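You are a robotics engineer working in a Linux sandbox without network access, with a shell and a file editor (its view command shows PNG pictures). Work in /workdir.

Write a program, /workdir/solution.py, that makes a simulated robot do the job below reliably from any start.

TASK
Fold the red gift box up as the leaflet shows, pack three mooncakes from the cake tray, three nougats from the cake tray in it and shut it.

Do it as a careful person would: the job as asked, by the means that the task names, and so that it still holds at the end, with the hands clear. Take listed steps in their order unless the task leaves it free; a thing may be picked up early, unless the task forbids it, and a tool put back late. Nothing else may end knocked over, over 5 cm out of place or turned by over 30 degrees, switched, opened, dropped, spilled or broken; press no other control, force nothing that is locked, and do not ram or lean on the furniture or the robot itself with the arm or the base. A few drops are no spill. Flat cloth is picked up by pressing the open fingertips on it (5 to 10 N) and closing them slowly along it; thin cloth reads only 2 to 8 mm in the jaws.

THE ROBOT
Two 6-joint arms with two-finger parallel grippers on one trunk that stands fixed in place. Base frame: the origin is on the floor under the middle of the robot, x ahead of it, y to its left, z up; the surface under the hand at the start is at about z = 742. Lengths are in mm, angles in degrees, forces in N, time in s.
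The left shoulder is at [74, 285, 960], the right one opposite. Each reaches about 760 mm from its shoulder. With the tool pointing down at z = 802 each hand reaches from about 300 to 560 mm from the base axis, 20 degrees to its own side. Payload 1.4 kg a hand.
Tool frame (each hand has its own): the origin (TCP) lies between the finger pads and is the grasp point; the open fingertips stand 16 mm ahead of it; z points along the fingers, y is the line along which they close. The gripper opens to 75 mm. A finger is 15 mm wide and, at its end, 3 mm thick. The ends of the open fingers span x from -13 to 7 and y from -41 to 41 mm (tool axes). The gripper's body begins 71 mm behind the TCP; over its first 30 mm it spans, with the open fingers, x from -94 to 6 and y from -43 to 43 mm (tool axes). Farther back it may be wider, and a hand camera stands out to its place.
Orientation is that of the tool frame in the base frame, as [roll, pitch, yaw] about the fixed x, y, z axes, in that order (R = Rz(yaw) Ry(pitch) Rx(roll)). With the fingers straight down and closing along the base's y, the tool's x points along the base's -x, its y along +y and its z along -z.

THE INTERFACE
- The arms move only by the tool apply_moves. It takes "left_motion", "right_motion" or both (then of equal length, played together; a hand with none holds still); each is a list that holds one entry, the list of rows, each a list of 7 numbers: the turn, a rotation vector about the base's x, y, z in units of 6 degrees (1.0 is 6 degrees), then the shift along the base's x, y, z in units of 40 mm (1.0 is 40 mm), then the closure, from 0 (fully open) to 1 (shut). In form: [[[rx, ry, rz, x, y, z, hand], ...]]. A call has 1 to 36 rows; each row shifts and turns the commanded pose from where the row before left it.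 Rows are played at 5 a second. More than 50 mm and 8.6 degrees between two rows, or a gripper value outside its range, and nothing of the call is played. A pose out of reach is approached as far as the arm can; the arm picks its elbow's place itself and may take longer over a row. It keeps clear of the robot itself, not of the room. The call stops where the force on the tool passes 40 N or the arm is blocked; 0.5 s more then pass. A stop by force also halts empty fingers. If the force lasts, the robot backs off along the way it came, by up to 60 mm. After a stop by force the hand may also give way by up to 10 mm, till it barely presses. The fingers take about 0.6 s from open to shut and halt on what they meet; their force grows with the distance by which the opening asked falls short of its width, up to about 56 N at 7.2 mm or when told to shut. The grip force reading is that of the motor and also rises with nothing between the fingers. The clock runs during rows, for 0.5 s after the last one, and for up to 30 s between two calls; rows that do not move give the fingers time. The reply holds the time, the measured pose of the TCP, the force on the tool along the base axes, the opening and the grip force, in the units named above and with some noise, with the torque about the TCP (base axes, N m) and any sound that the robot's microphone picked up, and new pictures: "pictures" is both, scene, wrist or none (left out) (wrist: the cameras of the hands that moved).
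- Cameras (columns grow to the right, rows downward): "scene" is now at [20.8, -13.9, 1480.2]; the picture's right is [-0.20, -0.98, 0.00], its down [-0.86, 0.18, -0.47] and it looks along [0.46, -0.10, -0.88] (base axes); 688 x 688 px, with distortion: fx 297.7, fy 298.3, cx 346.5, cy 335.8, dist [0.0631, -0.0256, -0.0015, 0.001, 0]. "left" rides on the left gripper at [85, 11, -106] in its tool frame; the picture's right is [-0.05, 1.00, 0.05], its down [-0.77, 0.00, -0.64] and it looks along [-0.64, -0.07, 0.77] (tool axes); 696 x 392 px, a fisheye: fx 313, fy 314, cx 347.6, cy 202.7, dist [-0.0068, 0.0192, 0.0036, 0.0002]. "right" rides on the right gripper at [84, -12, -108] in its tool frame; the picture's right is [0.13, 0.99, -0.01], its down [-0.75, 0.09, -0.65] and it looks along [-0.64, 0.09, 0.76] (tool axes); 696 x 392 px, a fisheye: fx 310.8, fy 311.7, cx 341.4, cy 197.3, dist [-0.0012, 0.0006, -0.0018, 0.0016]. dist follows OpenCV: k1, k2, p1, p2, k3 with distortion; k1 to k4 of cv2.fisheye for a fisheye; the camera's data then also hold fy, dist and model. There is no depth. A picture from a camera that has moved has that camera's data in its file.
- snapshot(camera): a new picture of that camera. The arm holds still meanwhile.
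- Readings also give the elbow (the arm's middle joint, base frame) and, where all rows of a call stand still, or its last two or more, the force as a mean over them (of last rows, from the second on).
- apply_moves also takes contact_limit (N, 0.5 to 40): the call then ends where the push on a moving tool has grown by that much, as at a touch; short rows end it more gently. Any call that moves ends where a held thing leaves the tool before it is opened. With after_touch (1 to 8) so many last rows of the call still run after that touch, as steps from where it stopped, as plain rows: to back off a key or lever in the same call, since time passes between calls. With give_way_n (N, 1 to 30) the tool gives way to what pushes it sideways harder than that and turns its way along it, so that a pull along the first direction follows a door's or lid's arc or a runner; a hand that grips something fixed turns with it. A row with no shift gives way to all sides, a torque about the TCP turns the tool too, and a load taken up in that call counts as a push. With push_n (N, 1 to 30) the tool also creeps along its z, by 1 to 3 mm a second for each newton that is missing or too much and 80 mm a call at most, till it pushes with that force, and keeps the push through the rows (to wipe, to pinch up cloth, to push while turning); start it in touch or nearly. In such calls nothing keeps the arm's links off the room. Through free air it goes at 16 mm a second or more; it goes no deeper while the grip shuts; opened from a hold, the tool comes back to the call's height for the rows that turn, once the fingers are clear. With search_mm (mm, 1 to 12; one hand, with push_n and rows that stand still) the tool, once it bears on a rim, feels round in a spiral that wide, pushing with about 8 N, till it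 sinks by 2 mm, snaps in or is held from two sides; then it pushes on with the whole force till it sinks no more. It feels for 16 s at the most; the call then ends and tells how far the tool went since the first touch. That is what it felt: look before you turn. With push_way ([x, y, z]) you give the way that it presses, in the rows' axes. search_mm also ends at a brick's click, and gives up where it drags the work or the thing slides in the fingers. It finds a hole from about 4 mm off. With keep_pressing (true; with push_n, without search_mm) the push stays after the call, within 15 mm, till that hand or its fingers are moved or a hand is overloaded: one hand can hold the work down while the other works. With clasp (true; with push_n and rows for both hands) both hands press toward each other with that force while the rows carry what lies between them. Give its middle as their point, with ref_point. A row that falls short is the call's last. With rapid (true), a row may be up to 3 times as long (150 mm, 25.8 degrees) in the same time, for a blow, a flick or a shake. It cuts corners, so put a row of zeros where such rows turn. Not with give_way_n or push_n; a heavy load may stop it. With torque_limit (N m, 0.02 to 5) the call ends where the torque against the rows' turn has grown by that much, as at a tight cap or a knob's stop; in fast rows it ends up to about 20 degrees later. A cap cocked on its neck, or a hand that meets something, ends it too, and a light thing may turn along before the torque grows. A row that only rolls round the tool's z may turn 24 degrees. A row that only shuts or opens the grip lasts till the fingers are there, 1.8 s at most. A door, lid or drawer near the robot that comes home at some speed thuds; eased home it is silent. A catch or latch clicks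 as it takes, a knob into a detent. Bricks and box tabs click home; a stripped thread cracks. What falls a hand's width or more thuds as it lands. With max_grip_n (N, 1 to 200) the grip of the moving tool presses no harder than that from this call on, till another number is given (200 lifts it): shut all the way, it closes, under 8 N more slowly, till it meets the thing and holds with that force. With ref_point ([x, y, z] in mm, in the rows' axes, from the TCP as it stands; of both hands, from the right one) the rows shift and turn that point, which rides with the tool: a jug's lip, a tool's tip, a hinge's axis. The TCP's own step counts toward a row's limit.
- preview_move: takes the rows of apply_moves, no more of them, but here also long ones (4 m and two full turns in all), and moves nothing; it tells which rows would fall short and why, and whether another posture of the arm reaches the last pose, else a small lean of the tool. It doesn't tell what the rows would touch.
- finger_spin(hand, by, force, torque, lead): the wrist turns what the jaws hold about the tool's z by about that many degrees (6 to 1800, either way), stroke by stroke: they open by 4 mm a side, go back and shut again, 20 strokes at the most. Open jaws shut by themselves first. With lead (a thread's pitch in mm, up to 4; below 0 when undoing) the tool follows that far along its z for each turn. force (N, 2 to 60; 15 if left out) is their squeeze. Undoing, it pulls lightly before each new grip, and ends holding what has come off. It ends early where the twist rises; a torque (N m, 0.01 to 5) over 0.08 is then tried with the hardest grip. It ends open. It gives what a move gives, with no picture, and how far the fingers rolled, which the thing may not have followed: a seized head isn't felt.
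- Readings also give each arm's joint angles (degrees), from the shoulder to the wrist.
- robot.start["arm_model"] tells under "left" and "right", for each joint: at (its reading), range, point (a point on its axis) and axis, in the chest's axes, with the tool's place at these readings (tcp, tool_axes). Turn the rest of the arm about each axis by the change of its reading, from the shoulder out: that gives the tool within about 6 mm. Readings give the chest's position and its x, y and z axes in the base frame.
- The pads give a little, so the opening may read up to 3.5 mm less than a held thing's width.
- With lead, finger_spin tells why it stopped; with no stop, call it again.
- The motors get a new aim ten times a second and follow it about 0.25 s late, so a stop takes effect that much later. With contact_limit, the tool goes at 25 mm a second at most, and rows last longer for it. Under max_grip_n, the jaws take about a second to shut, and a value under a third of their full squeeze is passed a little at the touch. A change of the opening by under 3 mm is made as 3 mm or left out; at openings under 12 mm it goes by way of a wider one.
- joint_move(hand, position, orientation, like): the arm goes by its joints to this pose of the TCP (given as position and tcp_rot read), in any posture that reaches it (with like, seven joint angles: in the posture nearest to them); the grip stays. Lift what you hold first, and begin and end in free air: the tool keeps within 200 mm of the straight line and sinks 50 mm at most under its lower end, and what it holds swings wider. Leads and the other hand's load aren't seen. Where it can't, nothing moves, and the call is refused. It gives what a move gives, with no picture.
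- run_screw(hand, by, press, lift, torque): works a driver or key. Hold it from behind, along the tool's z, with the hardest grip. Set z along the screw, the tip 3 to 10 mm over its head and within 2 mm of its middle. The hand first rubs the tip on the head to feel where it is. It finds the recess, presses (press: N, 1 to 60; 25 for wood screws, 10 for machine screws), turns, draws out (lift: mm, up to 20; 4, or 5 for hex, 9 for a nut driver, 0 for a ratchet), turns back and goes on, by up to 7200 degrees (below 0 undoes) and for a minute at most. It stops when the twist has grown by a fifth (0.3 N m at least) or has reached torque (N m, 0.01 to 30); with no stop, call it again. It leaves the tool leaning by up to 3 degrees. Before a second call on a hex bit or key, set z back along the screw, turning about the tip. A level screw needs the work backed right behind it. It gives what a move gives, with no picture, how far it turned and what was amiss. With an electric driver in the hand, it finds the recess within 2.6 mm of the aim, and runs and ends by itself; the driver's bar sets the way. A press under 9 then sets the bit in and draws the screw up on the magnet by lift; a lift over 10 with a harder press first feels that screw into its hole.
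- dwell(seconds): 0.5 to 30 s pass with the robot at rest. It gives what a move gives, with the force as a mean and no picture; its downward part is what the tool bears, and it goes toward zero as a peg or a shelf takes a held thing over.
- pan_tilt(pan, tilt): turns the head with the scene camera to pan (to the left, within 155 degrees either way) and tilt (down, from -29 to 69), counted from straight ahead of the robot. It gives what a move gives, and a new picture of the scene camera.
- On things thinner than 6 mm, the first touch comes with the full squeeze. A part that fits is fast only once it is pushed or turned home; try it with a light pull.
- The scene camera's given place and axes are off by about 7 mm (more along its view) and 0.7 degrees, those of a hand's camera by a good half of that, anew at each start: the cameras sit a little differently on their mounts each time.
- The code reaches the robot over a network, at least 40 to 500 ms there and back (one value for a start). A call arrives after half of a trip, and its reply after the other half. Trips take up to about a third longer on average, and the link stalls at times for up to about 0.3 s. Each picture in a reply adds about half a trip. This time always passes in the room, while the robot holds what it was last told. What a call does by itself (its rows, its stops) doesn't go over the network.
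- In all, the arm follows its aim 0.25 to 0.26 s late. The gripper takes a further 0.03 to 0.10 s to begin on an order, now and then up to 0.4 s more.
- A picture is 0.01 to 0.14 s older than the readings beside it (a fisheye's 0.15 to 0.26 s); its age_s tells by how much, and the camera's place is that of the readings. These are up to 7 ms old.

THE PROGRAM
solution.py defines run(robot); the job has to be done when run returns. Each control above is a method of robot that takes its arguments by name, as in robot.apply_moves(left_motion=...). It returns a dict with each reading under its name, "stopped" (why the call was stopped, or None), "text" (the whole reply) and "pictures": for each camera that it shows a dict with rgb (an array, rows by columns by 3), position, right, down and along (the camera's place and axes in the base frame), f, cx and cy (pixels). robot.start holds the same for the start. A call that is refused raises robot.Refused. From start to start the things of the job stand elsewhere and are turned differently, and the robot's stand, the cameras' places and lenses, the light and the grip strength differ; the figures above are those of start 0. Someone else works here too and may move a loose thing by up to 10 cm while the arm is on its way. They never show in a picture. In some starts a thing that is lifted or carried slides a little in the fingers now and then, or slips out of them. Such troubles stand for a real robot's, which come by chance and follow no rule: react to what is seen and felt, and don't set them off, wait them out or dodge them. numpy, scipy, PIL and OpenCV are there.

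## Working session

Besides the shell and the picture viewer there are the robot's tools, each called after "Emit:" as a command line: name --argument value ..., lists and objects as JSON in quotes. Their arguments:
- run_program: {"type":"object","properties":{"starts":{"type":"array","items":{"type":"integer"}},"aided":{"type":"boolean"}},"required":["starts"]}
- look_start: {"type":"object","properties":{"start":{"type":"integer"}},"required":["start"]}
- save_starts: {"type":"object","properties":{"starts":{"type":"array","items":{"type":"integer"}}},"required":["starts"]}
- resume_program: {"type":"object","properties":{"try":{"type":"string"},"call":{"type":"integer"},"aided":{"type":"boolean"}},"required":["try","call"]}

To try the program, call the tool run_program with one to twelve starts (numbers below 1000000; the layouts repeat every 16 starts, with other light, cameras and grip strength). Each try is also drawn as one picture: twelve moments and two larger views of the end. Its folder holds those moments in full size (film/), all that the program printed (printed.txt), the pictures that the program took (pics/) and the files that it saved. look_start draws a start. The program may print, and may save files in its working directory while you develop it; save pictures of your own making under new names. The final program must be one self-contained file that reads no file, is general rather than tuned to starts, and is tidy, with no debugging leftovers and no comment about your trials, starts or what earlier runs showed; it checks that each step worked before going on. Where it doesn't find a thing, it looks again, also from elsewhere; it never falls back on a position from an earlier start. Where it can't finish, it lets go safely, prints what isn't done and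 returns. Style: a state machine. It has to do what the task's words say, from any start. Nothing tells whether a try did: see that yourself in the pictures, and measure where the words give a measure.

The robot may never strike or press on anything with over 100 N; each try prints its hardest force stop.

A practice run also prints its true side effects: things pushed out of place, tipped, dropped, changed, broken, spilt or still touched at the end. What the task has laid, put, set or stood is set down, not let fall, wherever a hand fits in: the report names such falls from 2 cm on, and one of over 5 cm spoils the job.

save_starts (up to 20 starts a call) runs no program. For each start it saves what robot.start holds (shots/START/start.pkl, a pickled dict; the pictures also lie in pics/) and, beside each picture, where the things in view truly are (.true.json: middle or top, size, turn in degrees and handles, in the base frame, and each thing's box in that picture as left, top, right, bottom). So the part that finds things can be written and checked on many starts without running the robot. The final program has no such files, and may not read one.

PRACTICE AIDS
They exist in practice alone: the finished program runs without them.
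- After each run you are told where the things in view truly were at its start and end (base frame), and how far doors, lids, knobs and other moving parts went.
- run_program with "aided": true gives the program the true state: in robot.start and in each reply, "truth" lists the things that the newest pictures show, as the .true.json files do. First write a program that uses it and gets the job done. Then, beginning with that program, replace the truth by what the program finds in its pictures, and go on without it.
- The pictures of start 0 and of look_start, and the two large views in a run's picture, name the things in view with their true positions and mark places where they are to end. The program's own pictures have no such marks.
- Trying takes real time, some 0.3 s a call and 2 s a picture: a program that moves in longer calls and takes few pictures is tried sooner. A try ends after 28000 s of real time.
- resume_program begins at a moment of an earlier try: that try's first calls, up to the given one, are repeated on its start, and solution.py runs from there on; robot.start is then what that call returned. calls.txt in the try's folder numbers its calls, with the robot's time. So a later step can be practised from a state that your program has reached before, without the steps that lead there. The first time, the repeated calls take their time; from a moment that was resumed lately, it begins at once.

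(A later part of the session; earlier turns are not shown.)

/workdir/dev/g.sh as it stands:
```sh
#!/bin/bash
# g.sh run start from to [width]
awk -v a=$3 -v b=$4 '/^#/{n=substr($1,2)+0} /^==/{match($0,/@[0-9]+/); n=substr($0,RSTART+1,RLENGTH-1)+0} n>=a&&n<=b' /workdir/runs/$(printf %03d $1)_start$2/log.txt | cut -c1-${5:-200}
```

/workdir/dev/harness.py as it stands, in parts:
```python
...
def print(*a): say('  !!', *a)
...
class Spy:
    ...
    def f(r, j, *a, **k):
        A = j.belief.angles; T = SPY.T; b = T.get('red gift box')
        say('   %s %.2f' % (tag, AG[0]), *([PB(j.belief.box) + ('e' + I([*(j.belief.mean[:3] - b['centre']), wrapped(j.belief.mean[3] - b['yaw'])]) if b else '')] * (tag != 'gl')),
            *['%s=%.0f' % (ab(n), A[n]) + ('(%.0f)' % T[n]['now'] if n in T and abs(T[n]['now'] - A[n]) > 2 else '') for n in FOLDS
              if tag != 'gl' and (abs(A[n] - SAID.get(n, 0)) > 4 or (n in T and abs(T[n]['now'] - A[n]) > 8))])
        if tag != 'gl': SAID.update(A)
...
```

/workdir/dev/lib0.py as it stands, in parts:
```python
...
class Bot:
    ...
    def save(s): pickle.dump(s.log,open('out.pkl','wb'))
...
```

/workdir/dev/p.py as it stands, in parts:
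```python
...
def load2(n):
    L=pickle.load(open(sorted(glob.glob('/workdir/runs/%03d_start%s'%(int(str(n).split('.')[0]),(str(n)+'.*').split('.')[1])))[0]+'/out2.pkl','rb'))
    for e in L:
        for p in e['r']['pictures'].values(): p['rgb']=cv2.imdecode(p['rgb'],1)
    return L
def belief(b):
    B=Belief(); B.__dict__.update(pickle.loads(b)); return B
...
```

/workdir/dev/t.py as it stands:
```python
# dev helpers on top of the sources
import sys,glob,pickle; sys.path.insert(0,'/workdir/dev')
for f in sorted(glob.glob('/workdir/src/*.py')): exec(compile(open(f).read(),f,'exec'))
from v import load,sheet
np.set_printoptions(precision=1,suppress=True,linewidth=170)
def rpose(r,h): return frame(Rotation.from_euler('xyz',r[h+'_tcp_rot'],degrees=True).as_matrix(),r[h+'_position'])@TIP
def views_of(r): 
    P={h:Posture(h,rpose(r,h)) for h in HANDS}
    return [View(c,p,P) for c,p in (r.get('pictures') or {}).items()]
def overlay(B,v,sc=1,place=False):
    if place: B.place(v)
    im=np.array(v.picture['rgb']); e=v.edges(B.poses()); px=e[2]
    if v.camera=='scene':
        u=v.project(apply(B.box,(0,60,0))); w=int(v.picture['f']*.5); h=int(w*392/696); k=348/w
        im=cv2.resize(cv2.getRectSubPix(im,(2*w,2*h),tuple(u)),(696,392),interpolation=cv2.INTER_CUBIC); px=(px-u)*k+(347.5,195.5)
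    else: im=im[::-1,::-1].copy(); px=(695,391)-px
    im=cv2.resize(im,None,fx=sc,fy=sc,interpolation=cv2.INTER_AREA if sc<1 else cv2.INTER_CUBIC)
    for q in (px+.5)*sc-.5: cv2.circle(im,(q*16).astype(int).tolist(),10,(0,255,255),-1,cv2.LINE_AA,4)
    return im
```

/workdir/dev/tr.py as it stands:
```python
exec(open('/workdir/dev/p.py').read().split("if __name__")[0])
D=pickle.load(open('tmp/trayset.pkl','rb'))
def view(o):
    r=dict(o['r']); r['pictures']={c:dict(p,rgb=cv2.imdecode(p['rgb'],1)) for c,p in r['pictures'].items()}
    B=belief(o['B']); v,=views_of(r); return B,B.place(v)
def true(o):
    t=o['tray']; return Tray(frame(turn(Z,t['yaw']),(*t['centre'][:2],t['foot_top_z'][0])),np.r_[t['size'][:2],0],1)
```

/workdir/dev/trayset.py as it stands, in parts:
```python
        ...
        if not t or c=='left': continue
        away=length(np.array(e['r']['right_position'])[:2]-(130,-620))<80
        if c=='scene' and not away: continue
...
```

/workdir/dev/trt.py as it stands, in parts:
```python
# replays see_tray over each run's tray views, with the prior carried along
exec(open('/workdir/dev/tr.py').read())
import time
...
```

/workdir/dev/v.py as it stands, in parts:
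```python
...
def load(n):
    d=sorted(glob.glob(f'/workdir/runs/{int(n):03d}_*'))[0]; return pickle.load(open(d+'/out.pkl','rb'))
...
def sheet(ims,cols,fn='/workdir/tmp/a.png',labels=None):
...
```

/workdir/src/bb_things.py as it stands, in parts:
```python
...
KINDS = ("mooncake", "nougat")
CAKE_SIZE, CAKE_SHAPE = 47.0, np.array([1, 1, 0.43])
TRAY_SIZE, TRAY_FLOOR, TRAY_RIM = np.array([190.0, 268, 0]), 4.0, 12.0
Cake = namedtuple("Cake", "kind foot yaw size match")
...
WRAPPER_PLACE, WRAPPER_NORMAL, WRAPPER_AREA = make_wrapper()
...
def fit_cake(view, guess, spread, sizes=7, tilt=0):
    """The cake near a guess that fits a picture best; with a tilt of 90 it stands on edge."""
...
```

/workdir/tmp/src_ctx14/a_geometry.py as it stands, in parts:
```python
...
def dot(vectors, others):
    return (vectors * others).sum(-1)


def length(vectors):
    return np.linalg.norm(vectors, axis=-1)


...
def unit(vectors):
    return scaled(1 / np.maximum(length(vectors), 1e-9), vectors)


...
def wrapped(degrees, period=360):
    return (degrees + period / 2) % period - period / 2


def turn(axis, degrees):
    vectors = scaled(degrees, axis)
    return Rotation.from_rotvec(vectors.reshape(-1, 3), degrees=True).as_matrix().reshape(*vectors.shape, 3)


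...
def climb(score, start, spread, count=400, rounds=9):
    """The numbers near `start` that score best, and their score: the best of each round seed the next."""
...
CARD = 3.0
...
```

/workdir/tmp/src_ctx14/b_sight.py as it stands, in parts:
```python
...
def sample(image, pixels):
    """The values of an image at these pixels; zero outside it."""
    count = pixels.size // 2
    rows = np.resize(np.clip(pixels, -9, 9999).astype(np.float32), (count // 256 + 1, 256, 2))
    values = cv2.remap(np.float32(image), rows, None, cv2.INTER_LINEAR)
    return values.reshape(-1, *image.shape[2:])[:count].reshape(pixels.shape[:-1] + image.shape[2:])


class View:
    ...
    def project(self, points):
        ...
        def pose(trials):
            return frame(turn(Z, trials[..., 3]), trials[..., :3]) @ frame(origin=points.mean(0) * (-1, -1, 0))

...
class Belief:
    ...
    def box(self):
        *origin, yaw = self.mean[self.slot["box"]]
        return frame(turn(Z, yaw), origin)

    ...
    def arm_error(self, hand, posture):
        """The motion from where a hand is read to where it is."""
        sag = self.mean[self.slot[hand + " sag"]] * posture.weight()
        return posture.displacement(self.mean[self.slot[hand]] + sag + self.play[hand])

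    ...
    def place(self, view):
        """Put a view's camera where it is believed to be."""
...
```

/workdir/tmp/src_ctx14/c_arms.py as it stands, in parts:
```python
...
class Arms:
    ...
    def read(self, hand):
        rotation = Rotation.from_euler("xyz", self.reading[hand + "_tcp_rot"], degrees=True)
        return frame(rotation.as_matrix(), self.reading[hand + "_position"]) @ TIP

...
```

```bash
cd /workdir && cat src/c_arms.py; python - <<'E'
import pickle,numpy as np
np.set_printoptions(precision=1,suppress=True,linewidth=170)
for s,n in ((57,297),(63,440),(53,406),(50,462)):
    L=pickle.load(open(f'runs/101_start{s}/out2.pkl','rb')); e=[x for x in L if x['n']==n][0]
    print(s,[l[:330] for l in e['r']['text'].split('\n') if 'stopped' in l or 'reach' in l], e['r']['left_joint angles'], e['r']['left_position'])
E
```

```text
# ---------------------------------------------------------------- moving

Goal = namedtuple("Goal", "pose opening force", defaults=(None, np.zeros(3)))


def within_reach(hand, pose, margin=8):
    """The pose, with the fingers leaning outward and turning back as far as the joints need to keep a margin."""
    for _ in range(30):
        posture = Posture(hand, pose)
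        _, _, elbow, wrist, _, spin = posture.angles
        if elbow > JOINT_RANGE[2, 0] + 2 * margin and wrist < JOINT_RANGE[3, 1] - margin:
            break
        pose = about(pose[:3, 3], posture.axes[1], -1.5) @ pose
    excess = spin - np.clip(spin, *JOINT_RANGE[5] + (margin, -margin))
    return pose @ frame(turn(Z, HANDS[hand] * excess))


def raised(goal, height):
    return goal._replace(pose=shifted(goal.pose, height * Z))


def placed(origin, goal):
    return Goal(origin @ goal.pose, goal.opening, origin[:3, :3] @ goal.force)


class Arms:
    """Moves the hands to true poses, and leads the soft joints so that they give a wanted force."""

    def __init__(self, robot, belief):
        self.robot, self.belief, self.reading = robot, belief, robot.start
        self.command = self.read_both()
        self.opening = {hand: self.width(hand) for hand in HANDS}
        self.heard = ""

    def note(self, reading):
        self.reading = reading
        self.heard += "".join(re.findall(r"heard:.*", reading["text"]))

    def read(self, hand):
        rotation = Rotation.from_euler("xyz", self.reading[hand + "_tcp_rot"], degrees=True)
        return frame(rotation.as_matrix(), self.reading[hand + "_position"]) @ TIP

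    def read_both(self):
        return {hand: self.read(hand) for hand in HANDS}

    def pose(self, hand):
        return self.belief.arm_error(hand, Posture(hand, self.read(hand))) @ self.read(hand)

    def tip(self, hand):
        return self.pose(hand)[:3, 3]

    def width(self, hand):
        return self.reading[hand + "_gripper_width"]

    def carries(self, hand):
        return self.opening[hand] < 1 and self.width(hand) > 15

    def force(self, hand):
        return np.array(self.reading[hand + "_contact_force"])

    def aim(self, hand, goal):
        pose = goal.pose
        for _ in range(2):
            pose = np.linalg.inv(self.belief.arm_error(hand, Posture(hand, pose))) @ goal.pose
        return within_reach(hand, Posture(hand, pose).led(goal.force), 3)

    def move(self, step=40.0, settle=0, options=(), **paths):
        """Take hands through lists of goals, `step` mm a row; tell why that was stopped, if it was."""
        track = {hand: [(self.command[hand], self.opening[hand])] for hand in paths}
        for goals in zip(*paths.values()):
            legs = {hand: between(track[hand][-1][0], self.aim(hand, goal)) for hand, goal in zip(paths, goals)}
            count = int(max(max(length(spin) / 8, length(shift) / step) for spin, shift in legs.values())) + 1
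            for (hand, (spin, shift)), goal in zip(legs.items(), goals):
                pose, opening = track[hand][-1]
                change = 0 if goal.opening is None else goal.opening - opening
                track[hand] += [(frame(turn(spin, share) @ pose[:3, :3], pose[:3, 3] + share * shift),
                                 opening + share * change) for share in np.arange(1, count + 1) / count]
        for points in track.values():
            points += points[-1:] * settle
        for first in range(0, len(points) - 1, 36):
            parts = {hand: points[first:first + 37] for hand, points in track.items()}
            motions = {hand + "_motion": [list(map(self.row, part, part[1:]))] for hand, part in parts.items()}
            self.note(self.robot.apply_moves(**motions, **dict(options)))
            short = {hand: int(row) for hand, row in re.findall(r"(\w+) hand out of reach.*?row (\d+)", self.reading["text"])}
            for hand, part in parts.items():
                self.command[hand], self.opening[hand] = part[min(short.values(), default=-1) - (hand in short)]
            if self.reading["stopped"] and not short:
                self.command = self.read_both()
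            if self.reading["stopped"] or short:
                raise Trouble(self.reading["stopped"] or "a hand fell short of its goal")

    @staticmethod
    def row(start, end):
        spin, shift = between(*(pose @ np.linalg.inv(TIP) for pose, _ in (start, end)))
        return np.r_[spin / 6, shift / 40, np.clip(1 - end[1] / OPEN, 0, 1)].tolist()

    def route(self, hand, goal, height, detour):
        """Goals that take a hand up to a height, across, and down; it turns at the end that is on its own side."""
        start, end = (within_reach(hand, shifted(pose, Z * max(height - pose[2, 3], 0)))
                      for pose in (self.pose(hand), goal.pose))
        yaws = [bearing(posture.axes[1]) - 90 + HANDS[hand] * posture.angles[5]
                for posture in (Posture(hand, start), Posture(hand, end))]
        lean, shift = between(*(frame(turn(Z, -yaw) @ pose[:3, :3], pose[:3, 3]) for yaw, pose in zip(yaws, (start, end))))
        goals = []
        for share in np.linspace(0, 1, 9):
            turned = np.clip(2 * share - (shift[1] * HANDS[hand] > 0), 0, 1)
            spin = turn(Z, np.interp(turned, (0, 1), yaws)) @ turn(lean, turned) @ turn(Z, -yaws[0])
            aside = detour * min(4 * share, 1, 4 - 4 * share) * HANDS[hand] * Y
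            pose = within_reach(hand, frame(spin @ start[:3, :3], start[:3, 3] + share * shift + aside))
            if 0 < share < 1:
                pose = shifted(pose, X * max(26 - deck_gap(Posture(hand, pose).balls(OPEN)), 0))
            goals.append(Goal(pose, np.interp(share, (0, 1), (self.opening[hand], goal.opening))))
        return goals + [goal]

    def schedule(self, height, detour, goals):
        """The least room between the arms, and the hands' paths to their goals if one waits where it would near the other."""
        routes = {hand: [Goal(self.pose(hand), self.opening[hand])] for hand in HANDS}
        for hand, goal in goals.items():
            routes[hand] += self.route(hand, goal, height, detour)
        left, right = ([Posture(hand, goal.pose).balls(goal.opening) for goal in routes[hand]] for hand in HANDS)
        timings = {(0, 0): (25, [])}
        for i, j in list(np.ndindex(len(left), len(right)))[1:]:
            room, steps = max((timings[key] for key in ((i - 1, j - 1), (i - 1, j), (i, j - 1)) if key in timings),
                              key=lambda timing: timing[0] - 0.5 * len(timing[1]))
            timings[i, j] = min(room, gap(left[i], right[j])), steps + [dict(left=i, right=j)]
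        room, steps = timings[i, j]
        return room, {hand: [routes[hand][step[hand]] for step in steps] for hand in goals}

    def travel(self, height, **goals):
        """Take hands over a height to their goals; they swing apart on the way if they have to."""
        self.belief.play.update(dict.fromkeys(goals, 0))
        room, paths = self.schedule(height, 0, goals)
        if room < 10:
            room, paths = max((room + 3, paths), self.schedule(height, 90, goals), key=lambda option: option[0])
        self.move(48, 1, **paths)
        for hand in goals:  # rows are relative, so in free air their sum is drawn toward the reading
            spin, shift = between(self.command[hand], self.read(hand))
            lost = length(spin) > 2.5 or length(shift) > 10
            self.command[hand] = self.read(hand) if lost else shifted(self.command[hand], 0.25 * shift)

    def escape(self, hand, pose):
        """Take a hand to a pose by its joints, which gets it out of a posture that rows cannot leave."""
        if not self.carries(hand):
            self.opening[hand] = max(self.opening[hand], 40)
            self.robot.apply_moves(**{hand + "_motion": [[[0] * 6 + [float(1 - self.opening[hand] / OPEN)]] * 3]})
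        tool = pose @ np.linalg.inv(TIP)
        self.note(self.robot.joint_move(hand=hand, position=tool[:3, 3].tolist(),
                                        orientation=Rotation.from_matrix(tool[:3, :3]).as_euler("xyz", degrees=True).tolist(),
                                        like=np.insert(Posture(hand, pose).angles, 2, 0).tolist()))
        self.command[hand] = self.read(hand)

    def feel(self, depth, **goals):
        """Lower hands through their goals until they bear on something; tell how far above its goal each one does."""
        self.move(20, **{hand: [Goal(shifted(goal.pose, height * Z)) for height in (15, 8, 3)] for hand, goal in goals.items()})
        friction, heights = {hand: np.clip(self.force(hand)[2], 0, 6) for hand in goals}, {}
        for height in np.arange(1, -depth, -1.5):
            self.move(**{hand: [Goal(shifted(goals[hand].pose, height * Z), None, -2 * Z)] for hand in goals.keys() - heights})
            for hand in goals.keys() - heights:
                if self.force(hand)[2] > friction[hand] + 4:
                    heights[hand] = self.tip(hand)[2] - goals[hand].pose[2, 3]
            if len(heights) == len(goals):
                break
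        return heights

    def touch(self, **goals):
        heights = self.feel(16, **goals)
        if len(heights) < len(goals):
            raise Trouble("the fingertips found nothing to bear on")
        if max(heights.values()) > 10:
            raise Trouble("a hand has come down on something else")
        return heights

    def wait(self, seconds):
        self.note(self.robot.dwell(seconds=seconds))
        if self.reading["stopped"]:
            self.command = self.read_both()
            raise Trouble(self.reading["stopped"])

    def view(self, camera):
        picture = self.robot.snapshot(camera=camera)["pictures"][camera]
        return View(camera, picture, {hand: Posture(hand, self.read(hand)) for hand in HANDS})


57 ['stopped in row 18 (left hand): the force on the tool passed its limit at 40 N (the readings are from after the stop); the commanded pose is now the measured one'] [30.3, 33.9, 0.0, 120.6, 11.4, 86.6, 83.0] [360.5, 62.7, 752.2]
63 ['stopped in row 16 (left hand): the force on the tool passed its limit at 40 N (the readings are from after the stop); the commanded pose is now the measured one'] [11.3, 44.1, 0.0, 99.8, 20.5, 83.2, 60.2] [479.0, 157.9, 755.2]
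53 ['left hand out of reach, approached as far as the arm can: row 28 (row 28: the arm would meet the other arm; short by 7.0 mm and 6.0 degrees)'] [15.4, 55.1, 0.0, 56.1, 79.0, 95.3, 76.4] [471.0, 158.6, 841.2]
50 ['right hand out of reach, approached as far as the arm can: row 9 (row 9: the arm would meet the other arm; short by 7.0 mm and 0.0 degrees)'] [18.2, 59.8, 0.0, 70.2, 60.8, 83.9, 83.4] [445.0, 108.8, 751.4]
```

```bash
cd /workdir && cat dev/meet.py | head -30; python dev/meet.py 96 97 98 100 101 | cut -c1-170; cat src/d_plan.py; grep -n "def hand_balls" -B22 -A12 src/a_geometry.py; grep -n "def balls(self" -A10 src/a_geometry.py
```

```text
import sys; runs=sys.argv[1:]; sys.argv=['x']
exec(open('dev/p.py').read())
rows=[]
for run in runs:
  for d in sorted(glob.glob('/workdir/runs/%03d_start*'%int(run))):
    L=pickle.load(open(d+'/out2.pkl','rb')); last=None
    for e in L:
        r=e['r']
        if 'left_position' not in r or e['name']!='apply_moves': continue
        b={h:Posture(h,frame(Rotation.from_euler('xyz',r[h+'_tcp_rot'],degrees=True).as_matrix(),r[h+'_position'])@TIP).balls(r[h+'_gripper_width']) for h in HANDS}
        D=cdist(b['left'][:,:3],b['right'][:,:3])-b['left'][:,3:]-b['right'][:,3]
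        i,k=np.unravel_index(D.argmin(),D.shape); f='other arm' in r.get('text','')
        if f: print('MEET',d[-10:],e['n'],round(D.min()),i,k,np.round(r['left_joint angles']).astype(int).tolist(),np.round(r['right_joint angles']).astype(int).tolist())
        elif D.min()<22: rows.append((int(i),int(k),round(D.min()),d[-2:],e['n']))
best={}
for i,k,g,s,n in rows:
    if (i,k) not in best or g<best[i,k][0]: best[i,k]=(g,s,n)
print(sorted(best.items()))
MEET 00_start55 506 -1 27 16 [3, 58, 0, 82, 60, 71, 101] [67, 56, 0, 56, 54, 90, -34]
MEET 00_start55 508 -3 27 16 [3, 55, 0, 82, 64, 70, 100] [67, 56, 0, 53, 57, 90, -34]
MEET 00_start55 509 -5 27 16 [3, 55, 0, 79, 66, 70, 100] [67, 56, 0, 52, 58, 90, -34]
MEET 00_start66 675 -8 11 16 [29, 29, 0, 86, 47, 100, -72] [48, 41, 0, 100, 32, 100, -30]
MEET 00_start66 676 -9 11 16 [29, 27, 0, 88, 46, 100, -73] [48, 41, 0, 100, 32, 100, -30]
MEET 00_start66 679 -11 11 16 [28, 29, 0, 79, 53, 100, -73] [47, 38, 0, 95, 39, 100, -31]
MEET 00_start66 681 -12 11 16 [28, 29, 0, 78, 55, 100, -74] [47, 36, 0, 94, 42, 100, -31]
MEET 01_start50 462 13 24 19 [18, 60, 0, 70, 61, 84, 83] [58, 52, 0, 69, 56, 86, -48]
MEET 01_start50 464 11 24 19 [18, 62, 0, 65, 67, 84, 83] [58, 52, 0, 68, 57, 87, -47]
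MEET 01_start50 465 11 24 19 [18, 62, 0, 62, 70, 85, 83] [58, 52, 0, 68, 57, 87, -47]
MEET 01_start53 406 3 26 16 [15, 55, 0, 56, 79, 95, 76] [63, 49, 0, 71, 35, 86, -53]
MEET 01_start53 407 3 26 16 [15, 55, 0, 56, 79, 95, 77] [63, 49, 0, 71, 35, 86, -53]
MEET 01_start53 408 3 26 16 [15, 55, 0, 55, 80, 95, 77] [63, 49, 0, 71, 35, 86, -53]
MEET 01_start53 409 3 26 16 [15, 55, 0, 55, 80, 95, 77] [63, 49, 0, 71, 36, 86, -53]
MEET 01_start53 410 3 26 16 [15, 55, 0, 55, 80, 95, 77] [63, 49, 0, 71, 36, 86, -53]
MEET 01_start53 412 3 26 16 [15, 55, 0, 54, 82, 95, 77] [63, 49, 0, 71, 36, 86, -53]
[((0, 8), (9, 't5', 623)), ((1, 6), (1, '45', 440)), ((1, 8), (19, '77', 689)), ((3, 8), (9, '72', 376)), ((4, 8), (-23, '48', 365)), ((4, 9), (3, '54', 118)), ((5, 8), (

# ---------------------------------------------------------------- choosing how to work

Way = namedtuple("Way", "cost choice goals")
Work = namedtuple("Work", "strokes holds spacing", defaults=(None, 17))
Plan = namedtuple("Plan", "cost ways")
Room = namedtuple("Room", "table obstacles tried")


def shortage(room, least, ample):
    """The cost of having less than ample room."""
    return np.where(room < least, np.inf, np.maximum(ample - room, 0))


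class Ways:
    """Ways for a hand to do something, each with equally many goals; at the first it keeps clear of obstacles."""

    def __init__(self, ways, obstacles=NOTHING, hands=tuple(HANDS)):
        self.ways, self.hands = list(ways), hands
        self.poses, self.openings, self.forces = (np.array([[goal[part] for goal in way.goals] for way in self.ways])
                                                  for part in range(3))
        room = gap(hand_balls(self.poses[:, 0], self.openings[:, 0]), obstacles)
        self.costs = [way.cost for way in self.ways] + shortage(room, 2, 15)

    def rate(self, hand, origin, room, bound):
        """The cost, the number and the swept balls of each way that costs an arm less than a bound, cheapest first."""
        numbers = np.flatnonzero(self.costs < bound)
        numbers = numbers[Posture(hand, origin @ self.poses[numbers]).margin.min(1) > 5]
        if not len(numbers):
            return []
        posture, openings, forces = Posture(hand, origin @ self.poses[numbers]), self.openings[numbers], self.forces[numbers]
        led = Posture(hand, posture.led(forces @ origin[:3, :3].T))  # the robot also judges the pose that is asked of it
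        balls = np.concatenate([posture.balls(openings), led.balls(openings)[:, :, 8:]], 2)
        near = room.obstacles[length(room.obstacles[:, :2] - balls[:, :, 0, :2].mean((0, 1))) < 330]
        inside = inset(room.table, balls[:, :, :2, :3]).min(2)
        footing = np.where((abs(inside + 35) < 15) & (openings > 0), 25, shortage(inside, 28, 45))  # not on the table's rim
        likeness = sum(np.exp(-np.linalg.norm((posture.pose[:, 0] - pose) * (2, 2, 2, 0.02), axis=(1, 2))) for pose in room.tried)
        costs = (self.costs[numbers] + 25 * likeness + 1.5 * shortage(np.minimum(posture.margin, led.margin).min(1), 5, 18)
                 + 0.02 * (length(forces) * shortage(posture.angles[..., 2], 0, 60)).max(1)  # a stretched arm misreads forces
                 + np.where(self.poses[numbers, :, 2, 3] < 6, footing, 0).max(1)
                 + shortage(np.minimum(deck_gap(balls) - 16, gap(balls[:, :, :20], near)).min(1), 2, 15))
        return [(costs[index], numbers[index], balls[index, :, 8:].reshape(-1, 4))
                for index in np.argsort(costs) if costs[index] < bound]


def plan(work, origin, room, bound=999):
    """The cheapest stroke of one hand and, where the work needs it, the way for the other hand to hold against it."""
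    best = Plan(bound, {})
    for hand in work.strokes.hands:
        strokes = work.strokes.rate(hand, origin, room, best.cost)[:20]
        if strokes and not work.holds:
            best = Plan(strokes[0][0], {hand: work.strokes.ways[strokes[0][1]]})
        holds = strokes and work.holds and work.holds.rate(other(hand), origin, room, best.cost - strokes[0][0])
        if not holds:
            continue
        costs, numbers, balls = map(np.array, zip(*holds))
        for cost, number, swept in strokes:
            push = work.strokes.ways[number].goals[1]
            swept = np.r_[swept, swept[:23] + (0, 0, 65, 0), swept[10:23] - (0, 0, 40, 0)]  # while one hand or both hover
            twist = abs(np.cross(push.pose[:3, 3] - work.holds.poses[numbers, 0, :3, 3], push.force)[:, 2])
            totals = cost + costs + 0.08 * shortage(-twist, -600, 0)
            rough = totals + shortage(gap(balls[:, 7:10], swept) - work.spacing, 0, 25)  # by the camera and the wrist alone
            batch = np.argsort(rough)[:min((rough < best.cost).sum(), 80)]
            sums = totals[batch] + shortage(gap(balls[batch], swept) - work.spacing, 0, 25)
            if sums.min(initial=np.inf) < best.cost:
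                hold = work.holds.ways[numbers[batch[sums.argmin()]]]
                best = Plan(sums.min(), {hand: work.strokes.ways[number], other(hand): hold})
    return best

118-HANDS = {"left": 1, "right": -1}
119-FOOT = {hand: np.array([60.0, 300 * side, 960]) for hand, side in HANDS.items()}
120-DECK_FRONT, DECK_TOP = 150, 895
121-TIP = frame(origin=(2, 0, 16))
122-OPEN = 75.0
123-JOINT_RANGE = np.array([[-148, 173], [-88, 118], [14, 175], [-88, 88], [2, 178], [-118, 118]])
124-JOINT_STIFFNESS = np.array([310, 310, 310, 9.4, 9.4, 9.4]) * 1000 * np.pi / 180  # N mm per degree
125-
126-
127-def other(hand):
128-    return "right" if hand == "left" else "left"
129-
130-
131-def attitude(yaw, pitch=0, roll=0):
132-    """Fingers down with the camera trailing behind `yaw`; pitch points them ahead, roll to the left."""
133-    return turn(Z, yaw) @ turn(Y, -pitch) @ turn(X, roll) @ np.diag([-1.0, 1, -1])
134-
135-
136-def azimuth(hand, point):
137-    return bearing(point - FOOT[hand])
138-
139-
140:def hand_balls(pose, opening):
141-    """Balls that cover the fingers from their tips on (8), then the hand and its camera (8)."""
142-    jaw = np.array([(0, 2, -8), (-10, 2, -28), (-22, 6, -56), (-66, 8, -74), (-12, 0, -95), (-76, 0, -95)])
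143-    jaw = jaw + scaled(np.maximum(np.asarray(opening)[..., None] / 2, [0, 0, 0, 0, 40, 40]), Y)
144-    jaws = apply(pose, np.repeat(jaw, 2, -2) * np.tile([(1, 1, 1), (1, -1, 1)], (6, 1)))
145-    body = apply(pose, [(-46, 0, -120), (-46, 0, -150), (25, 0, -135), (85, 0, -128)])
146-    return balls_at(np.concatenate([jaws, body], -2), [*np.repeat([8, 14, 22, 22, 24, 24], 2), 33, 33, 16, 26])
147-
148-
149-class Posture:
150-    """The joints of an arm that put its fingertips at a pose."""
151-
152-    def __init__(self, hand, pose):
193:    def balls(self, opening):
194-        """Balls that cover the hand, the wrist, the forearm and the upper arm."""
195-        shoulder, elbow, knuckle, wrist = self.points[1:5]
196-        arm = np.stack([wrist - 66 * self.axes[4], wrist, (wrist + knuckle) / 2,
197-                        *np.linspace(knuckle, elbow + 40 * Z, 7), *np.linspace(elbow, shoulder, 7)[:5]], -2)
198-        radii = [39, 40, 46, 48, 42, 40, 44, 57, 66, 62] + [55] * 5
199-        return np.concatenate([hand_balls(self.pose, opening), balls_at(arm, radii)], -2)
200-
201-
202-def deck_gap(balls):
203-    """The room between an arm and the deck on which the arms stand."""
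```

```bash
cd /workdir && bash dev/g.sh 101 52 470 497 130 | grep -v "^#47[89]\|^#48[0-3]"; echo; bash dev/g.sh 101 58 535 550 130 | tail -16
```

```text
#470 l[-377.0 568.2 248.4] F(0 -0 -0) w74 r[-158.1 -653.6 248.1] F(-0 3 -2) w75
   tray (490,-329,88)(212,294) 0.76 e(-1,-7) mmmnn
== find cakes @472 t=952 cpu=97
#473 r[33.3 -305.8 146.9] F(-3 1 0) w75
#475 r[228.5 -327.9 52.7] F(-2 -1 -0) w75
   cake n (-3,8,0) 54 0.97 e(-17,20,16)
#477 r[223.6 -321.9 32.8] F(0 -1 1) w69
#484 r[221.1 -321.0 0.5] F(2 -1 5) w68
#485 r[220.1 -320.5 4.3] F(-4 0 2) w0 ct=(492,-322,756,-92,0)
#486 r[220.3 -320.5 4.7] F(0 -0 1) w69
  !! take cake: the fingers did not close on the cake
== take cake @486 t=979 cpu=98
#487 l[-377.1 569.2 248.0] F(0 3 2) w74 r[220.1 -320.4 4.7] F(3 -1 1) w69
#488 l[-376.9 569.5 263.2] F(-2 -3 -2) w74 r[220.6 -320.7 18.3] F(-1 0 -1) w69
#489 l[-365.0 571.9 279.4] F(-0 -3 -2) w74 r[233.5 -318.8 34.5] F(-11 -0 -1) w69
#490 l[-118.3 142.6 160.2] F(-2 2 -0) w74 r[-58.7 -173.0 158.2] F(2 1 -0) w75
   sv 0.96 (402,-4,-10)e(5,-4,1,-0) wt=90(80) iw=90(99)
== recover @493 t=989 cpu=98
#494 l[-379.0 565.4 247.2] F(0 -3 -2) w74
#495 r[29.6 -307.9 148.4] F(-3 0 -1) w75
== take cake @496 t=998 cpu=99
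#497 r[152.3 -347.9 149.6] F(-5 1 -2) w75
   cake n (-4,10,0) 43 0.56 e(-18,1,40)

   cake m (0,-3,0) 54 0.63 e(-21,-6,20)
#538 r[160.1 -283.6 33.3] F(-2 0 1) w68
#539 r[160.0 -283.6 9.4] F(-1 -0 1) w68
#540 r[158.2 -284.8 5.1] F(0 1 0) w68
#541 r[157.7 -284.7 4.1] F(-3 0 2) w68
#542 r[157.6 -284.7 2.2] F(-0 -0 2) w68
#543 r[157.6 -284.5 0.8] F(0 0 1) w68
#544 r[157.7 -284.4 0.3] F(-2 0 5) w68
#545 r[157.6 -284.5 0.0] F(-1 1 6) w68
#546 r[160.0 -284.9 3.3] F(1 1 -1) w0
#547 r[161.1 -284.1 3.5] F(0 -1 -0) w69
  !! take cake: the fingers did not close on the cake
== take cake @547 t=1166 cpu=153
#548 l[-379.0 564.7 268.1] F(1 3 0) w75 r[161.5 -283.9 3.8] F(-4 -0 1) w69
#549 l[-380.0 564.0 282.4] F(-0 -1 -1) w75 r[161.2 -283.5 17.4] F(-1 0 -1) w69
#550 l[-368.4 565.2 297.7] F(-1 -3 -1) w75 r[173.2 -281.2 32.9] F(-3 0 1) w69
```

```bash
cd /workdir && python dev/p.py 101.52 472 474 476 -s 0.7 && cp tmp/a.png tmp/a1.png && python dev/p.py 101.58 535 537 557 -s 0.7 && cat > dev/cat.py <<'E'
import sys
from PIL import Image
ims=[Image.open(f'/workdir/tmp/{n}.png') for n in sys.argv[1:]]
W=max(i.width for i in ims); H=sum(i.height for i in ims)
o=Image.new('RGB',(W,H)); y=0
for i in ims: o.paste(i,(0,y)); y+=i.height
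o.save('/workdir/tmp/a.png'); print(o.size)
E
python dev/cat.py a1 a; python - <<'E'
import pickle
for s,ns in ((52,(30,472,474,476,496)),(58,(535,537,557))):
    L=pickle.load(open(f'/workdir/runs/101_start{s}/out2.pkl','rb'))
    for e in L:
        if e['n'] in ns: print(s,e['n'],[(t['name'][0],*map(int,t['centre']),int(t['yaw']),t['tilt']) for t in e['r'].get('truth') or [] if t['name'] in('nougat','mooncake')])
E
```

```text
(1461, 548)
52 30 [('m', 488, 0, 765, 160, 0), ('m', 582, 12, 765, -34, 0), ('m', 385, 14, 765, 105, 0), ('n', 403, -85, 764, 63, 0), ('n', 503, -77, 764, 35, 0), ('n', 583, -97, 764, -152, 0)]
52 472 [('m', 485, -285, 765, 160, 0), ('m', 578, -272, 765, -33, 0), ('m', 382, -272, 765, 105, 0), ('n', 401, -371, 764, 63, 0), ('n', 538, -332, 764, 35, 0), ('n', 582, -380, 764, -151, 0)]
52 474 [('m', 485, -285, 765, 160, 0), ('m', 578, -272, 765, -33, 0), ('m', 382, -272, 765, 105, 0), ('n', 401, -371, 764, 63, 0), ('n', 538, -332, 764, 35, 0), ('n', 582, -380, 764, -151, 0)]
52 476 [('m', 485, -285, 765, 160, 0), ('m', 578, -272, 765, -33, 0), ('m', 382, -272, 765, 105, 0), ('n', 401, -371, 764, 63, 0), ('n', 538, -332, 764, 35, 0), ('n', 582, -380, 764, -151, 0)]
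52 496 [('m', 485, -285, 765, 160, 0), ('m', 579, -272, 765, -33, 0), ('m', 382, -272, 765, 105, 0), ('n', 602, -381, 764, -170, 0), ('n', 520, -332, 764, 24, 0), ('n', 402, -371, 764, 63, 0)]
58 535 [('m', 456, -306, 746, 131, 0), ('m', 537, -305, 746, -104, 0), ('m', 329, -366, 746, -2, 0), ('n', 433, -36, 746, 80, 0), ('n', 388, -29, 746, 80, 0), ('n', 343, -21, 746, -100, 0)]
58 537 [('m', 456, -306, 746, 131, 0), ('m', 537, -305, 746, -104, 0), ('m', 329, -366, 746, -2, 0), ('n', 433, -36, 746, 80, 0), ('n', 388, -29, 746, 80, 0), ('n', 343, -21, 746, -100, 0)]
58 557 [('m', 550, -296, 746, -115, 0), ('m', 456, -306, 746, 131, 0), ('m', 329, -366, 746, -2, 0), ('n', 433, -36, 746, 80, 0), ('n', 388, -29, 746, 80, 0), ('n', 343, -21, 746, -100, 0)]
```

View /workdir/tmp/a.png

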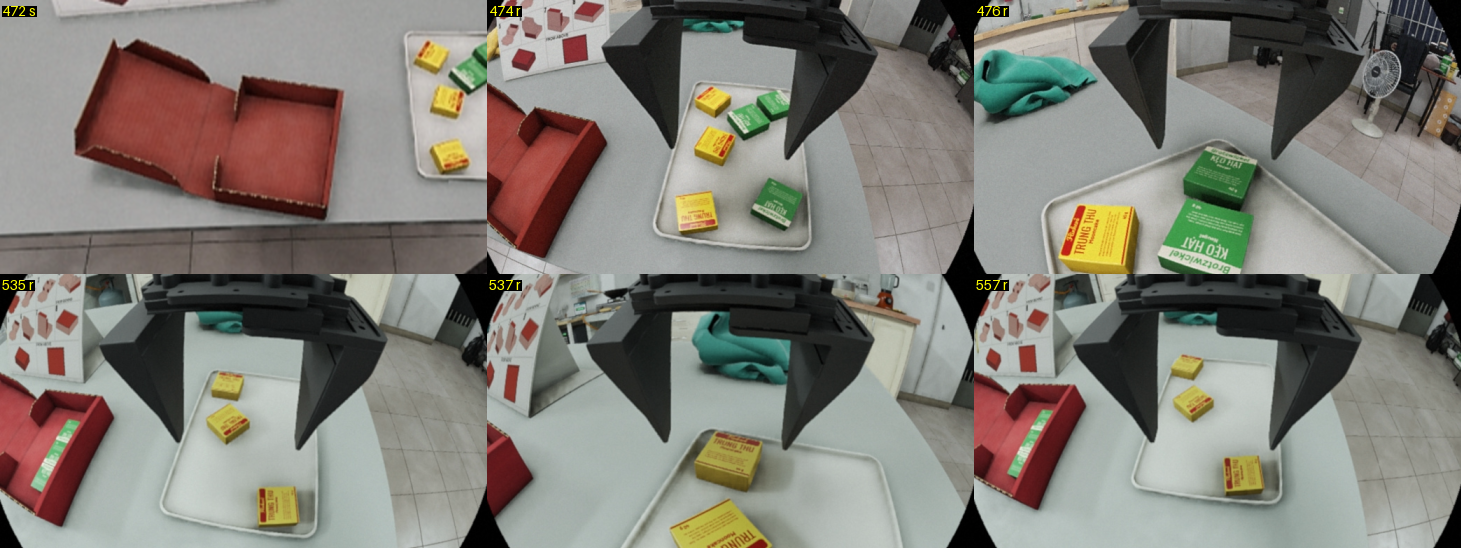

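```bash
cd /workdir && grep -n "def at_cake" -A5 src/e_ways.py; cat > tmp/z.py <<'E'
import sys; sys.argv=['x']
exec(open('dev/p.py').read())
def draw(im,v,c,col):
    P=c.foot+c.size*CAKE_SHAPE*np.array([(x,y,z) for z in (0,1) for x,y in((-.5,-.5),(.5,-.5),(.5,.5),(-.5,.5))])@turn(Z,-c.yaw)
    q=(v.project(P)*16).astype(np.int32); cv2.polylines(im,[q[:4],q[4:]],True,col,1,cv2.LINE_AA,4)
ims=[]
for s,n in ((52,476),(58,537)):
    e=[x for x in load2('101.%d'%s) if x['n']==n][0]; B=belief(e['B']); v=B.place(views_of(e['r'])[0]); im=np.array(v.picture['rgb'])
    tip=(B.arm_error('right',v.postures['right'])@v.postures['right'].pose)
    T=[Cake(t['name'],np.r_[t['centre'][:2],t['foot_top_z'][0]],t['yaw'],t['size'][0],0) for t in e['r']['truth'] if t['name'] in KINDS]
    t=min(T,key=lambda c:length(c.foot-tip[:3,3])); lev=B.box[2,3]-CARD/2+TRAY_FLOOR
    c=fit_cake(v,t._replace(size=CAKE_SIZE,foot=np.r_[tip[:2,3],lev]),20)
    print(t,c,tip[:3,3],np.degrees(np.arccos(-tip[2,2])),[x['size'] for x in e['r']['truth'] if x['name']==t.kind][:1], e['r']['right_position'])
    for x in T: draw(im,v,x,(255,0,0))
    draw(im,v,c,(0,0,255)); ims+=[im[::-1,::-1],np.repeat(np.uint8(np.clip(v.colours[t.kind]*300,0,255))[::-1,::-1,None],3,2)]
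sheet(ims,2)
E
python tmp/z.py
```

```text
211:def at_cake(foot, yaw, height, opening):
212-    """Pitched like this, the slanted edges of the fingers stay clear of other cakes and of the walls."""
213-    return Goal(frame(attitude(yaw, 18), foot + height * Z), opening)
214-
215-
216-def cell(kind, x):
Cake(kind='nougat', foot=array([ 582., -380.,  754.]), yaw=-151.0, size=50.0, match=0) Cake(kind='nougat', foot=array([ 562. , -356.4,  754.3]), yaw=np.float64(52.39329664033053), size=np.float64(54.0), match=np.float64(0.9682179802914541)) [ 568.9 -368.3  804.6] 18.090761509692534 [[50.0, 50.0, 19.0]] [569.9, -359.5, 823.5]
Cake(kind='mooncake', foot=array([ 537., -305.,  736.]), yaw=-104.0, size=46.0, match=0) Cake(kind='mooncake', foot=array([ 513.2, -304.8,  734.9]), yaw=np.float64(179.61208206477622), size=np.float64(54.0), match=np.float64(0.6137801076552515)) [ 515.9 -307.   784.7] 18.25409943956621 [[46.0, 46.0, 20.0]] [504.1, -304.0, 801.8]
```

View /workdir/tmp/a.png

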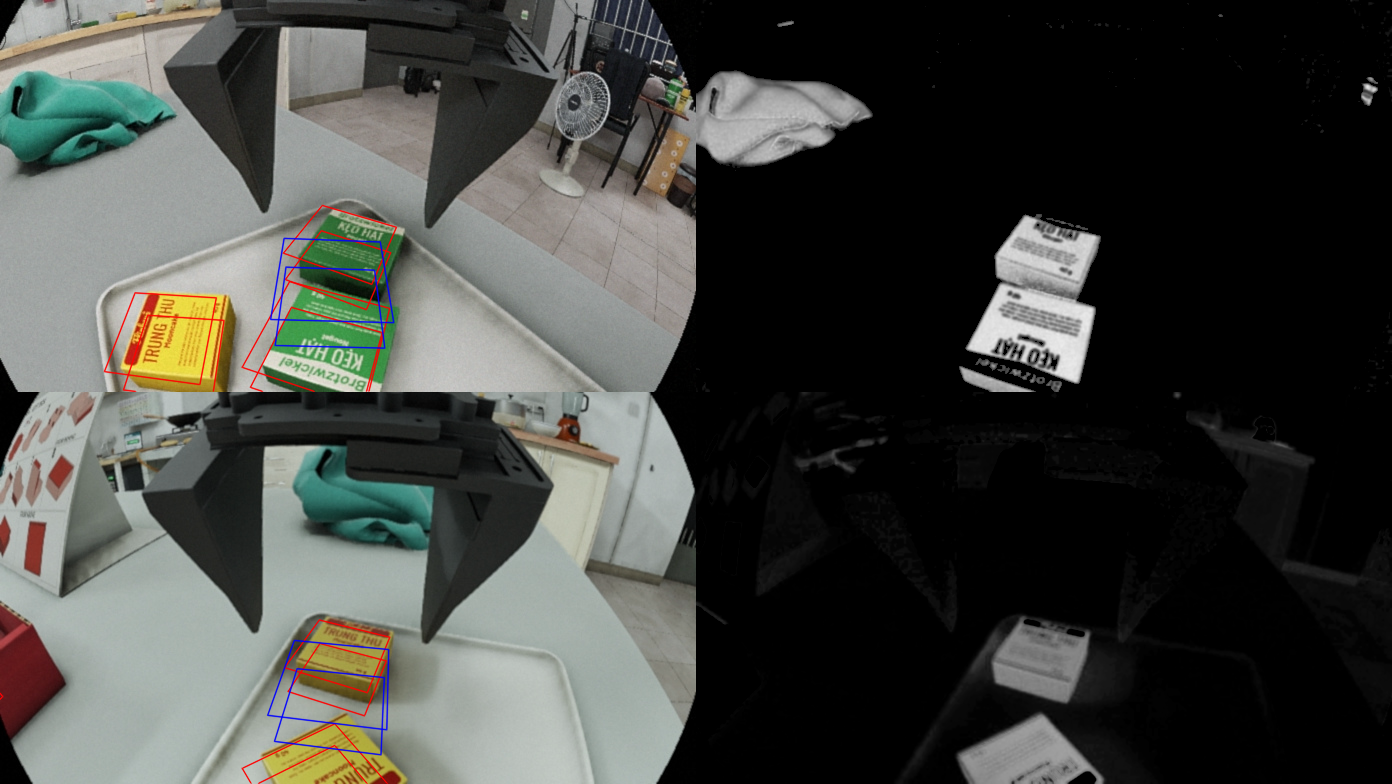

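```bash
cd /workdir && cat > dev/cakeset.py <<'E'
exec(open('/workdir/dev/t.py').read())
import re
out=[]
for d in sorted(glob.glob('runs/09[6-8]_start*')+glob.glob('runs/1*_start*')):
    try: L=pickle.load(open(d+'/out2.pkl','rb'))
    except Exception: continue
    marks=[(int(m[2]),m[1]) for m in re.finditer(r'^== (.*?) @(\d+)',open(d+'/log.txt').read(),re.M)]; last=None
    for k,e in enumerate(L):
        st=next(((n,s) for n,s in marks if n>=e['n']),(0,''))
        if st[1]!='take cake' or e['name']!='snapshot' or not e['r'].get('truth'): continue
        cakes=[x for x in e['r']['truth'] if x['name'] in KINDS]
        out.append(dict(tag='%s.%s#%d'%(d[5:8],d.split('start')[1],e['n']),close=last==st,r={kk:v for kk,v in e['r'].items() if kk.endswith(('position','tcp_rot','pictures'))},B=e['B'],tray=e['T'].get('cake tray'),cakes=cakes)); last=st
pickle.dump(out,open('tmp/cakeset.pkl','wb')); print(len(out),sum(o['close'] for o in out))
print(sorted({(x['name'][0],*x['size']) for o in out for x in o['cakes']}))
print(max(len({tuple(x['size']) for x in o['cakes'] if x['name']==k}) for o in out for k in KINDS))
E
python dev/cakeset.py
cat > dev/ck.py <<'E'
exec(open('/workdir/dev/tr.py').read().replace('trayset','cakeset'))
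def truths(o): return [Cake(t['name'],np.r_[t['centre'][:2],t['foot_top_z'][0]],t['yaw'],t['size'][0],t['tilt']) for t in o['cakes']]
def draw(im,v,c,col):
    P=c.foot+c.size*CAKE_SHAPE*np.array([(x,y,z) for z in (0,1) for x,y in((-.5,-.5),(.5,-.5),(.5,.5),(-.5,.5))])@turn(Z,-c.yaw)
    q=(v.project(P)*16).astype(np.int32); cv2.polylines(im,[q[:4],q[4:]],True,col,1,cv2.LINE_AA,4)
def run(fits):
    res=[]; rng=np.random.default_rng(0)
    for i,o in enumerate(D):
        if not o['close']: continue
        B,v=view(o); tip=(B.arm_error('right',v.postures['right'])@v.postures['right'].pose)[:3,3]; T=truths(o)
        t=min(T,key=lambda c:length(c.foot-tip))
        if t.match>5: continue
        g=Cake(t.kind,np.r_[tip[:2],B.box[2,3]-CARD/2+TRAY_FLOOR],t.yaw+rng.uniform(-5,5),CAKE_SIZE,0)
        others=[x._replace(foot=x.foot+g.foot-t.foot) for x in T if x is not t]
        res.append((i,t,[f(v,g,others) for f in fits]))
    for k in range(len(fits)):
        a=np.array([(length((c[k].foot-t.foot)[:2]),abs(wrapped(c[k].yaw-t.yaw,90)),c[k].size-t.size,100*c[k].match) for i,t,c in res])
        print(k,len(a),'pos',np.percentile(a[:,0],[50,90,99,100]),'yaw',np.percentile(a[:,1],[50,90,99,100]),(a[:,1]>8).sum(),'size',np.percentile(a[:,2],[0,10,50,90,100]),'m',np.percentile(a[:,3],[0,2,10,50]))
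    return res
def show(res,k,n=8,key=None):
    ims=[];lab=[]
    for i,t,c in sorted(res,key=key or (lambda r:-abs(wrapped(r[2][k].yaw-r[1].yaw,90))))[:n]:
        B,v=view(D[i]); im=np.array(v.picture['rgb']); draw(im,v,c[k],(0,0,255)); u=v.project(c[k].foot+10*Z)
        ims.append(cv2.getRectSubPix(im,(240,240),tuple(u))[::-1,::-1]); lab.append(D[i]['tag']+' %.2f %.0f'%(c[k].match,wrapped(c[k].yaw-t.yaw,90)))
    sheet(ims,4,labels=lab)
E
cat > tmp/z.py <<'E'
exec(open('/workdir/dev/ck.py').read())
res=run([lambda v,g,o:fit_cake(v,g,20)]); show(res,0,12)
E
time python tmp/z.py
```

```text
580 266
[('m', 44.0, 44.0, 19.0), ('m', 45.0, 45.0, 20.0), ('m', 45.0, 45.0, 21.0), ('m', 46.0, 46.0, 20.0), ('m', 46.0, 46.0, 21.0), ('m', 47.0, 47.0, 20.0), ('m', 48.0, 48.0, 20.0), ('m', 48.0, 48.0, 21.0), ('m', 49.0, 49.0, 20.0), ('m', 50.0, 50.0, 19.0), ('m', 51.0, 51.0, 19.0), ('m', 52.0, 52.0, 19.0), ('n', 44.0, 44.0, 19.0), ('n', 44.0, 44.0, 22.0), ('n', 45.0, 45.0, 19.0), ('n', 45.0, 45.0, 20.0), ('n', 45.0, 45.0, 21.0), ('n', 48.0, 48.0, 20.0), ('n', 49.0, 49.0, 19.0), ('n', 49.0, 49.0, 20.0), ('n', 50.0, 50.0, 19.0), ('n', 50.0, 50.0, 21.0), ('n', 51.0, 51.0, 21.0), ('n', 52.0, 52.0, 20.0), ('n', 52.0, 52.0, 22.0)]
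1
0 263 pos [10.5 21.2 31.  57.8] yaw [ 1.3  4.4 34.9 40. ] 13 size [-12.   -2.3  -0.6   1.4   9.9] m [-48.   63.6  71.   81.2]
real	0m28.680s
user	0m28.256s
sys	0m1.831s
```

View /workdir/tmp/a.png

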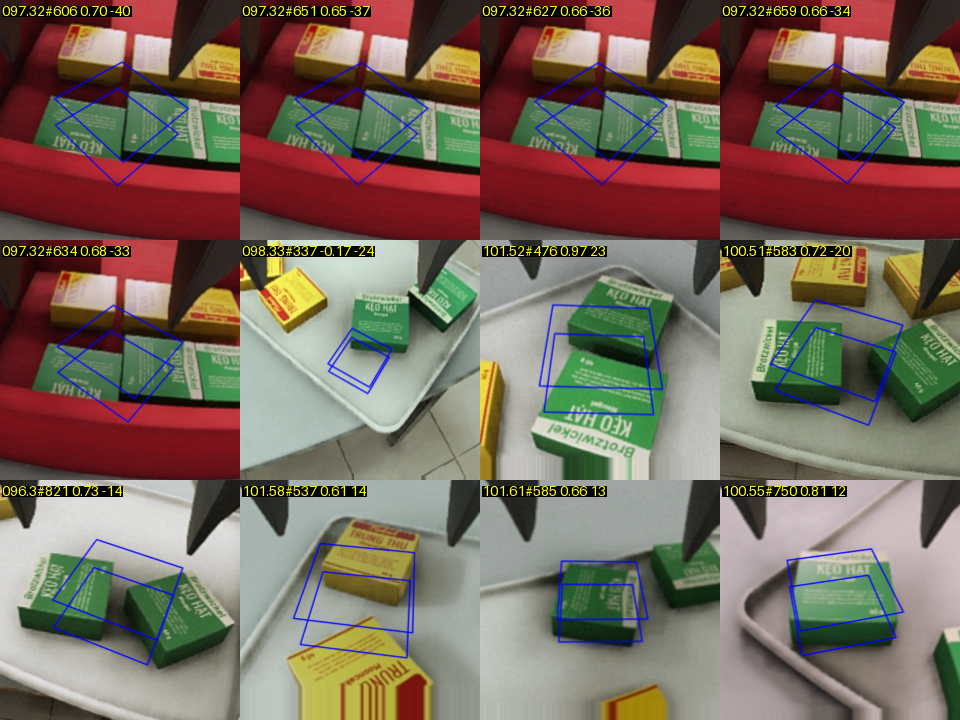

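```bash
cd /workdir && cat > tmp/z.py <<'E'
exec(open('/workdir/dev/ck.py').read())
from itertools import combinations
FR=[(a,b,t) for a,b in combinations([X,Y,Z,-X,-Y,-Z],2) if a@b==0 for t in (np.linspace(-.42,.42,7) if (a+b)[2] else (-.3,0,.3))]
FA,FB=np.array([f[0] for f in FR]),np.array([f[1] for f in FR])
FP=np.array([((a+b+Z)/2+t*np.cross(a,b))*CAKE_SHAPE+0.06*(a+b) for a,b,t in FR])
def make(lam,dark=0):
  def fit_cake(view, guess, others, spread=20, sizes=7):
    colour, sight = view.colours[guess.kind], unit(view.pose[:3, 3] - guess.foot)
    around = guess.foot + WRAPPER_PLACE * (guess.size * CAKE_SHAPE + (spread, spread, 0))
    full = max(np.percentile(sample(colour, view.project(around)), 93), 0.25)
    votes = np.clip(6 * colour / full - 2.7, -1, 1) * np.maximum(np.maximum(view.clear,dark), colour > full / 2)
    places, normals = WRAPPER_PLACE * CAKE_SHAPE, WRAPPER_NORMAL
    def score(trials):
        turns, sizes = turn(Z, -trials[:, 3]), trials[:, 4]
        points = trials[:, None, :3] + sizes[:, None, None] * places @ turns
        shown = np.maximum(normals @ turns @ sight, 0) * WRAPPER_AREA
        ring=(FA@turns@sight)*(FB@turns@sight)<0
        spill=dot(np.maximum(sample(votes,view.project(trials[:, None, :3] + sizes[:, None, None] * FP @ turns)),0),ring)/ring.sum(1)
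        return dot(sample(votes, view.project(points)), shown) * (sizes / guess.size) ** 2-lam*spill
    best, match = climb(score, np.r_[guess.foot, 0, guess.size], (spread, spread, 0, 200, sizes))
    return Cake(guess.kind, best[:3], *best[3:], match)
  return fit_cake
D[:]=[o for o in D if not o['tag'].startswith('097.32#6')]
res=run([make(0),make(.6),make(1),make(1,.4)]); show(res,2,8)
E
time python tmp/z.py
```

```text
0 258 pos [10.3 21.1 31.  57.7] yaw [ 1.3  3.9 14.5 24.4] 7 size [-12.   -2.4  -0.6   1.4  10. ] m [-47.8  63.2  71.4  81.2]
1 258 pos [10.3 21.  32.6 71.3] yaw [ 1.5  4.5 17.2 32.1] 6 size [-12.   -2.1  -0.3   1.8  10. ] m [-59.8  62.3  68.2  80. ]
2 258 pos [10.2 20.1 33.  76.7] yaw [ 1.4  4.7 16.1 32. ] 6 size [-11.6  -2.   -0.3   1.8  10. ] m [-59.8  62.   67.9  79.5]
3 258 pos [10.1 20.1 31.7 76.7] yaw [ 1.2  3.3  9.3 32. ] 3 size [-12.   -2.3  -0.6   1.4  10. ] m [-59.8  60.4  67.4  78.9]
real	1m38.387s
user	1m35.822s
sys	0m7.139s
```

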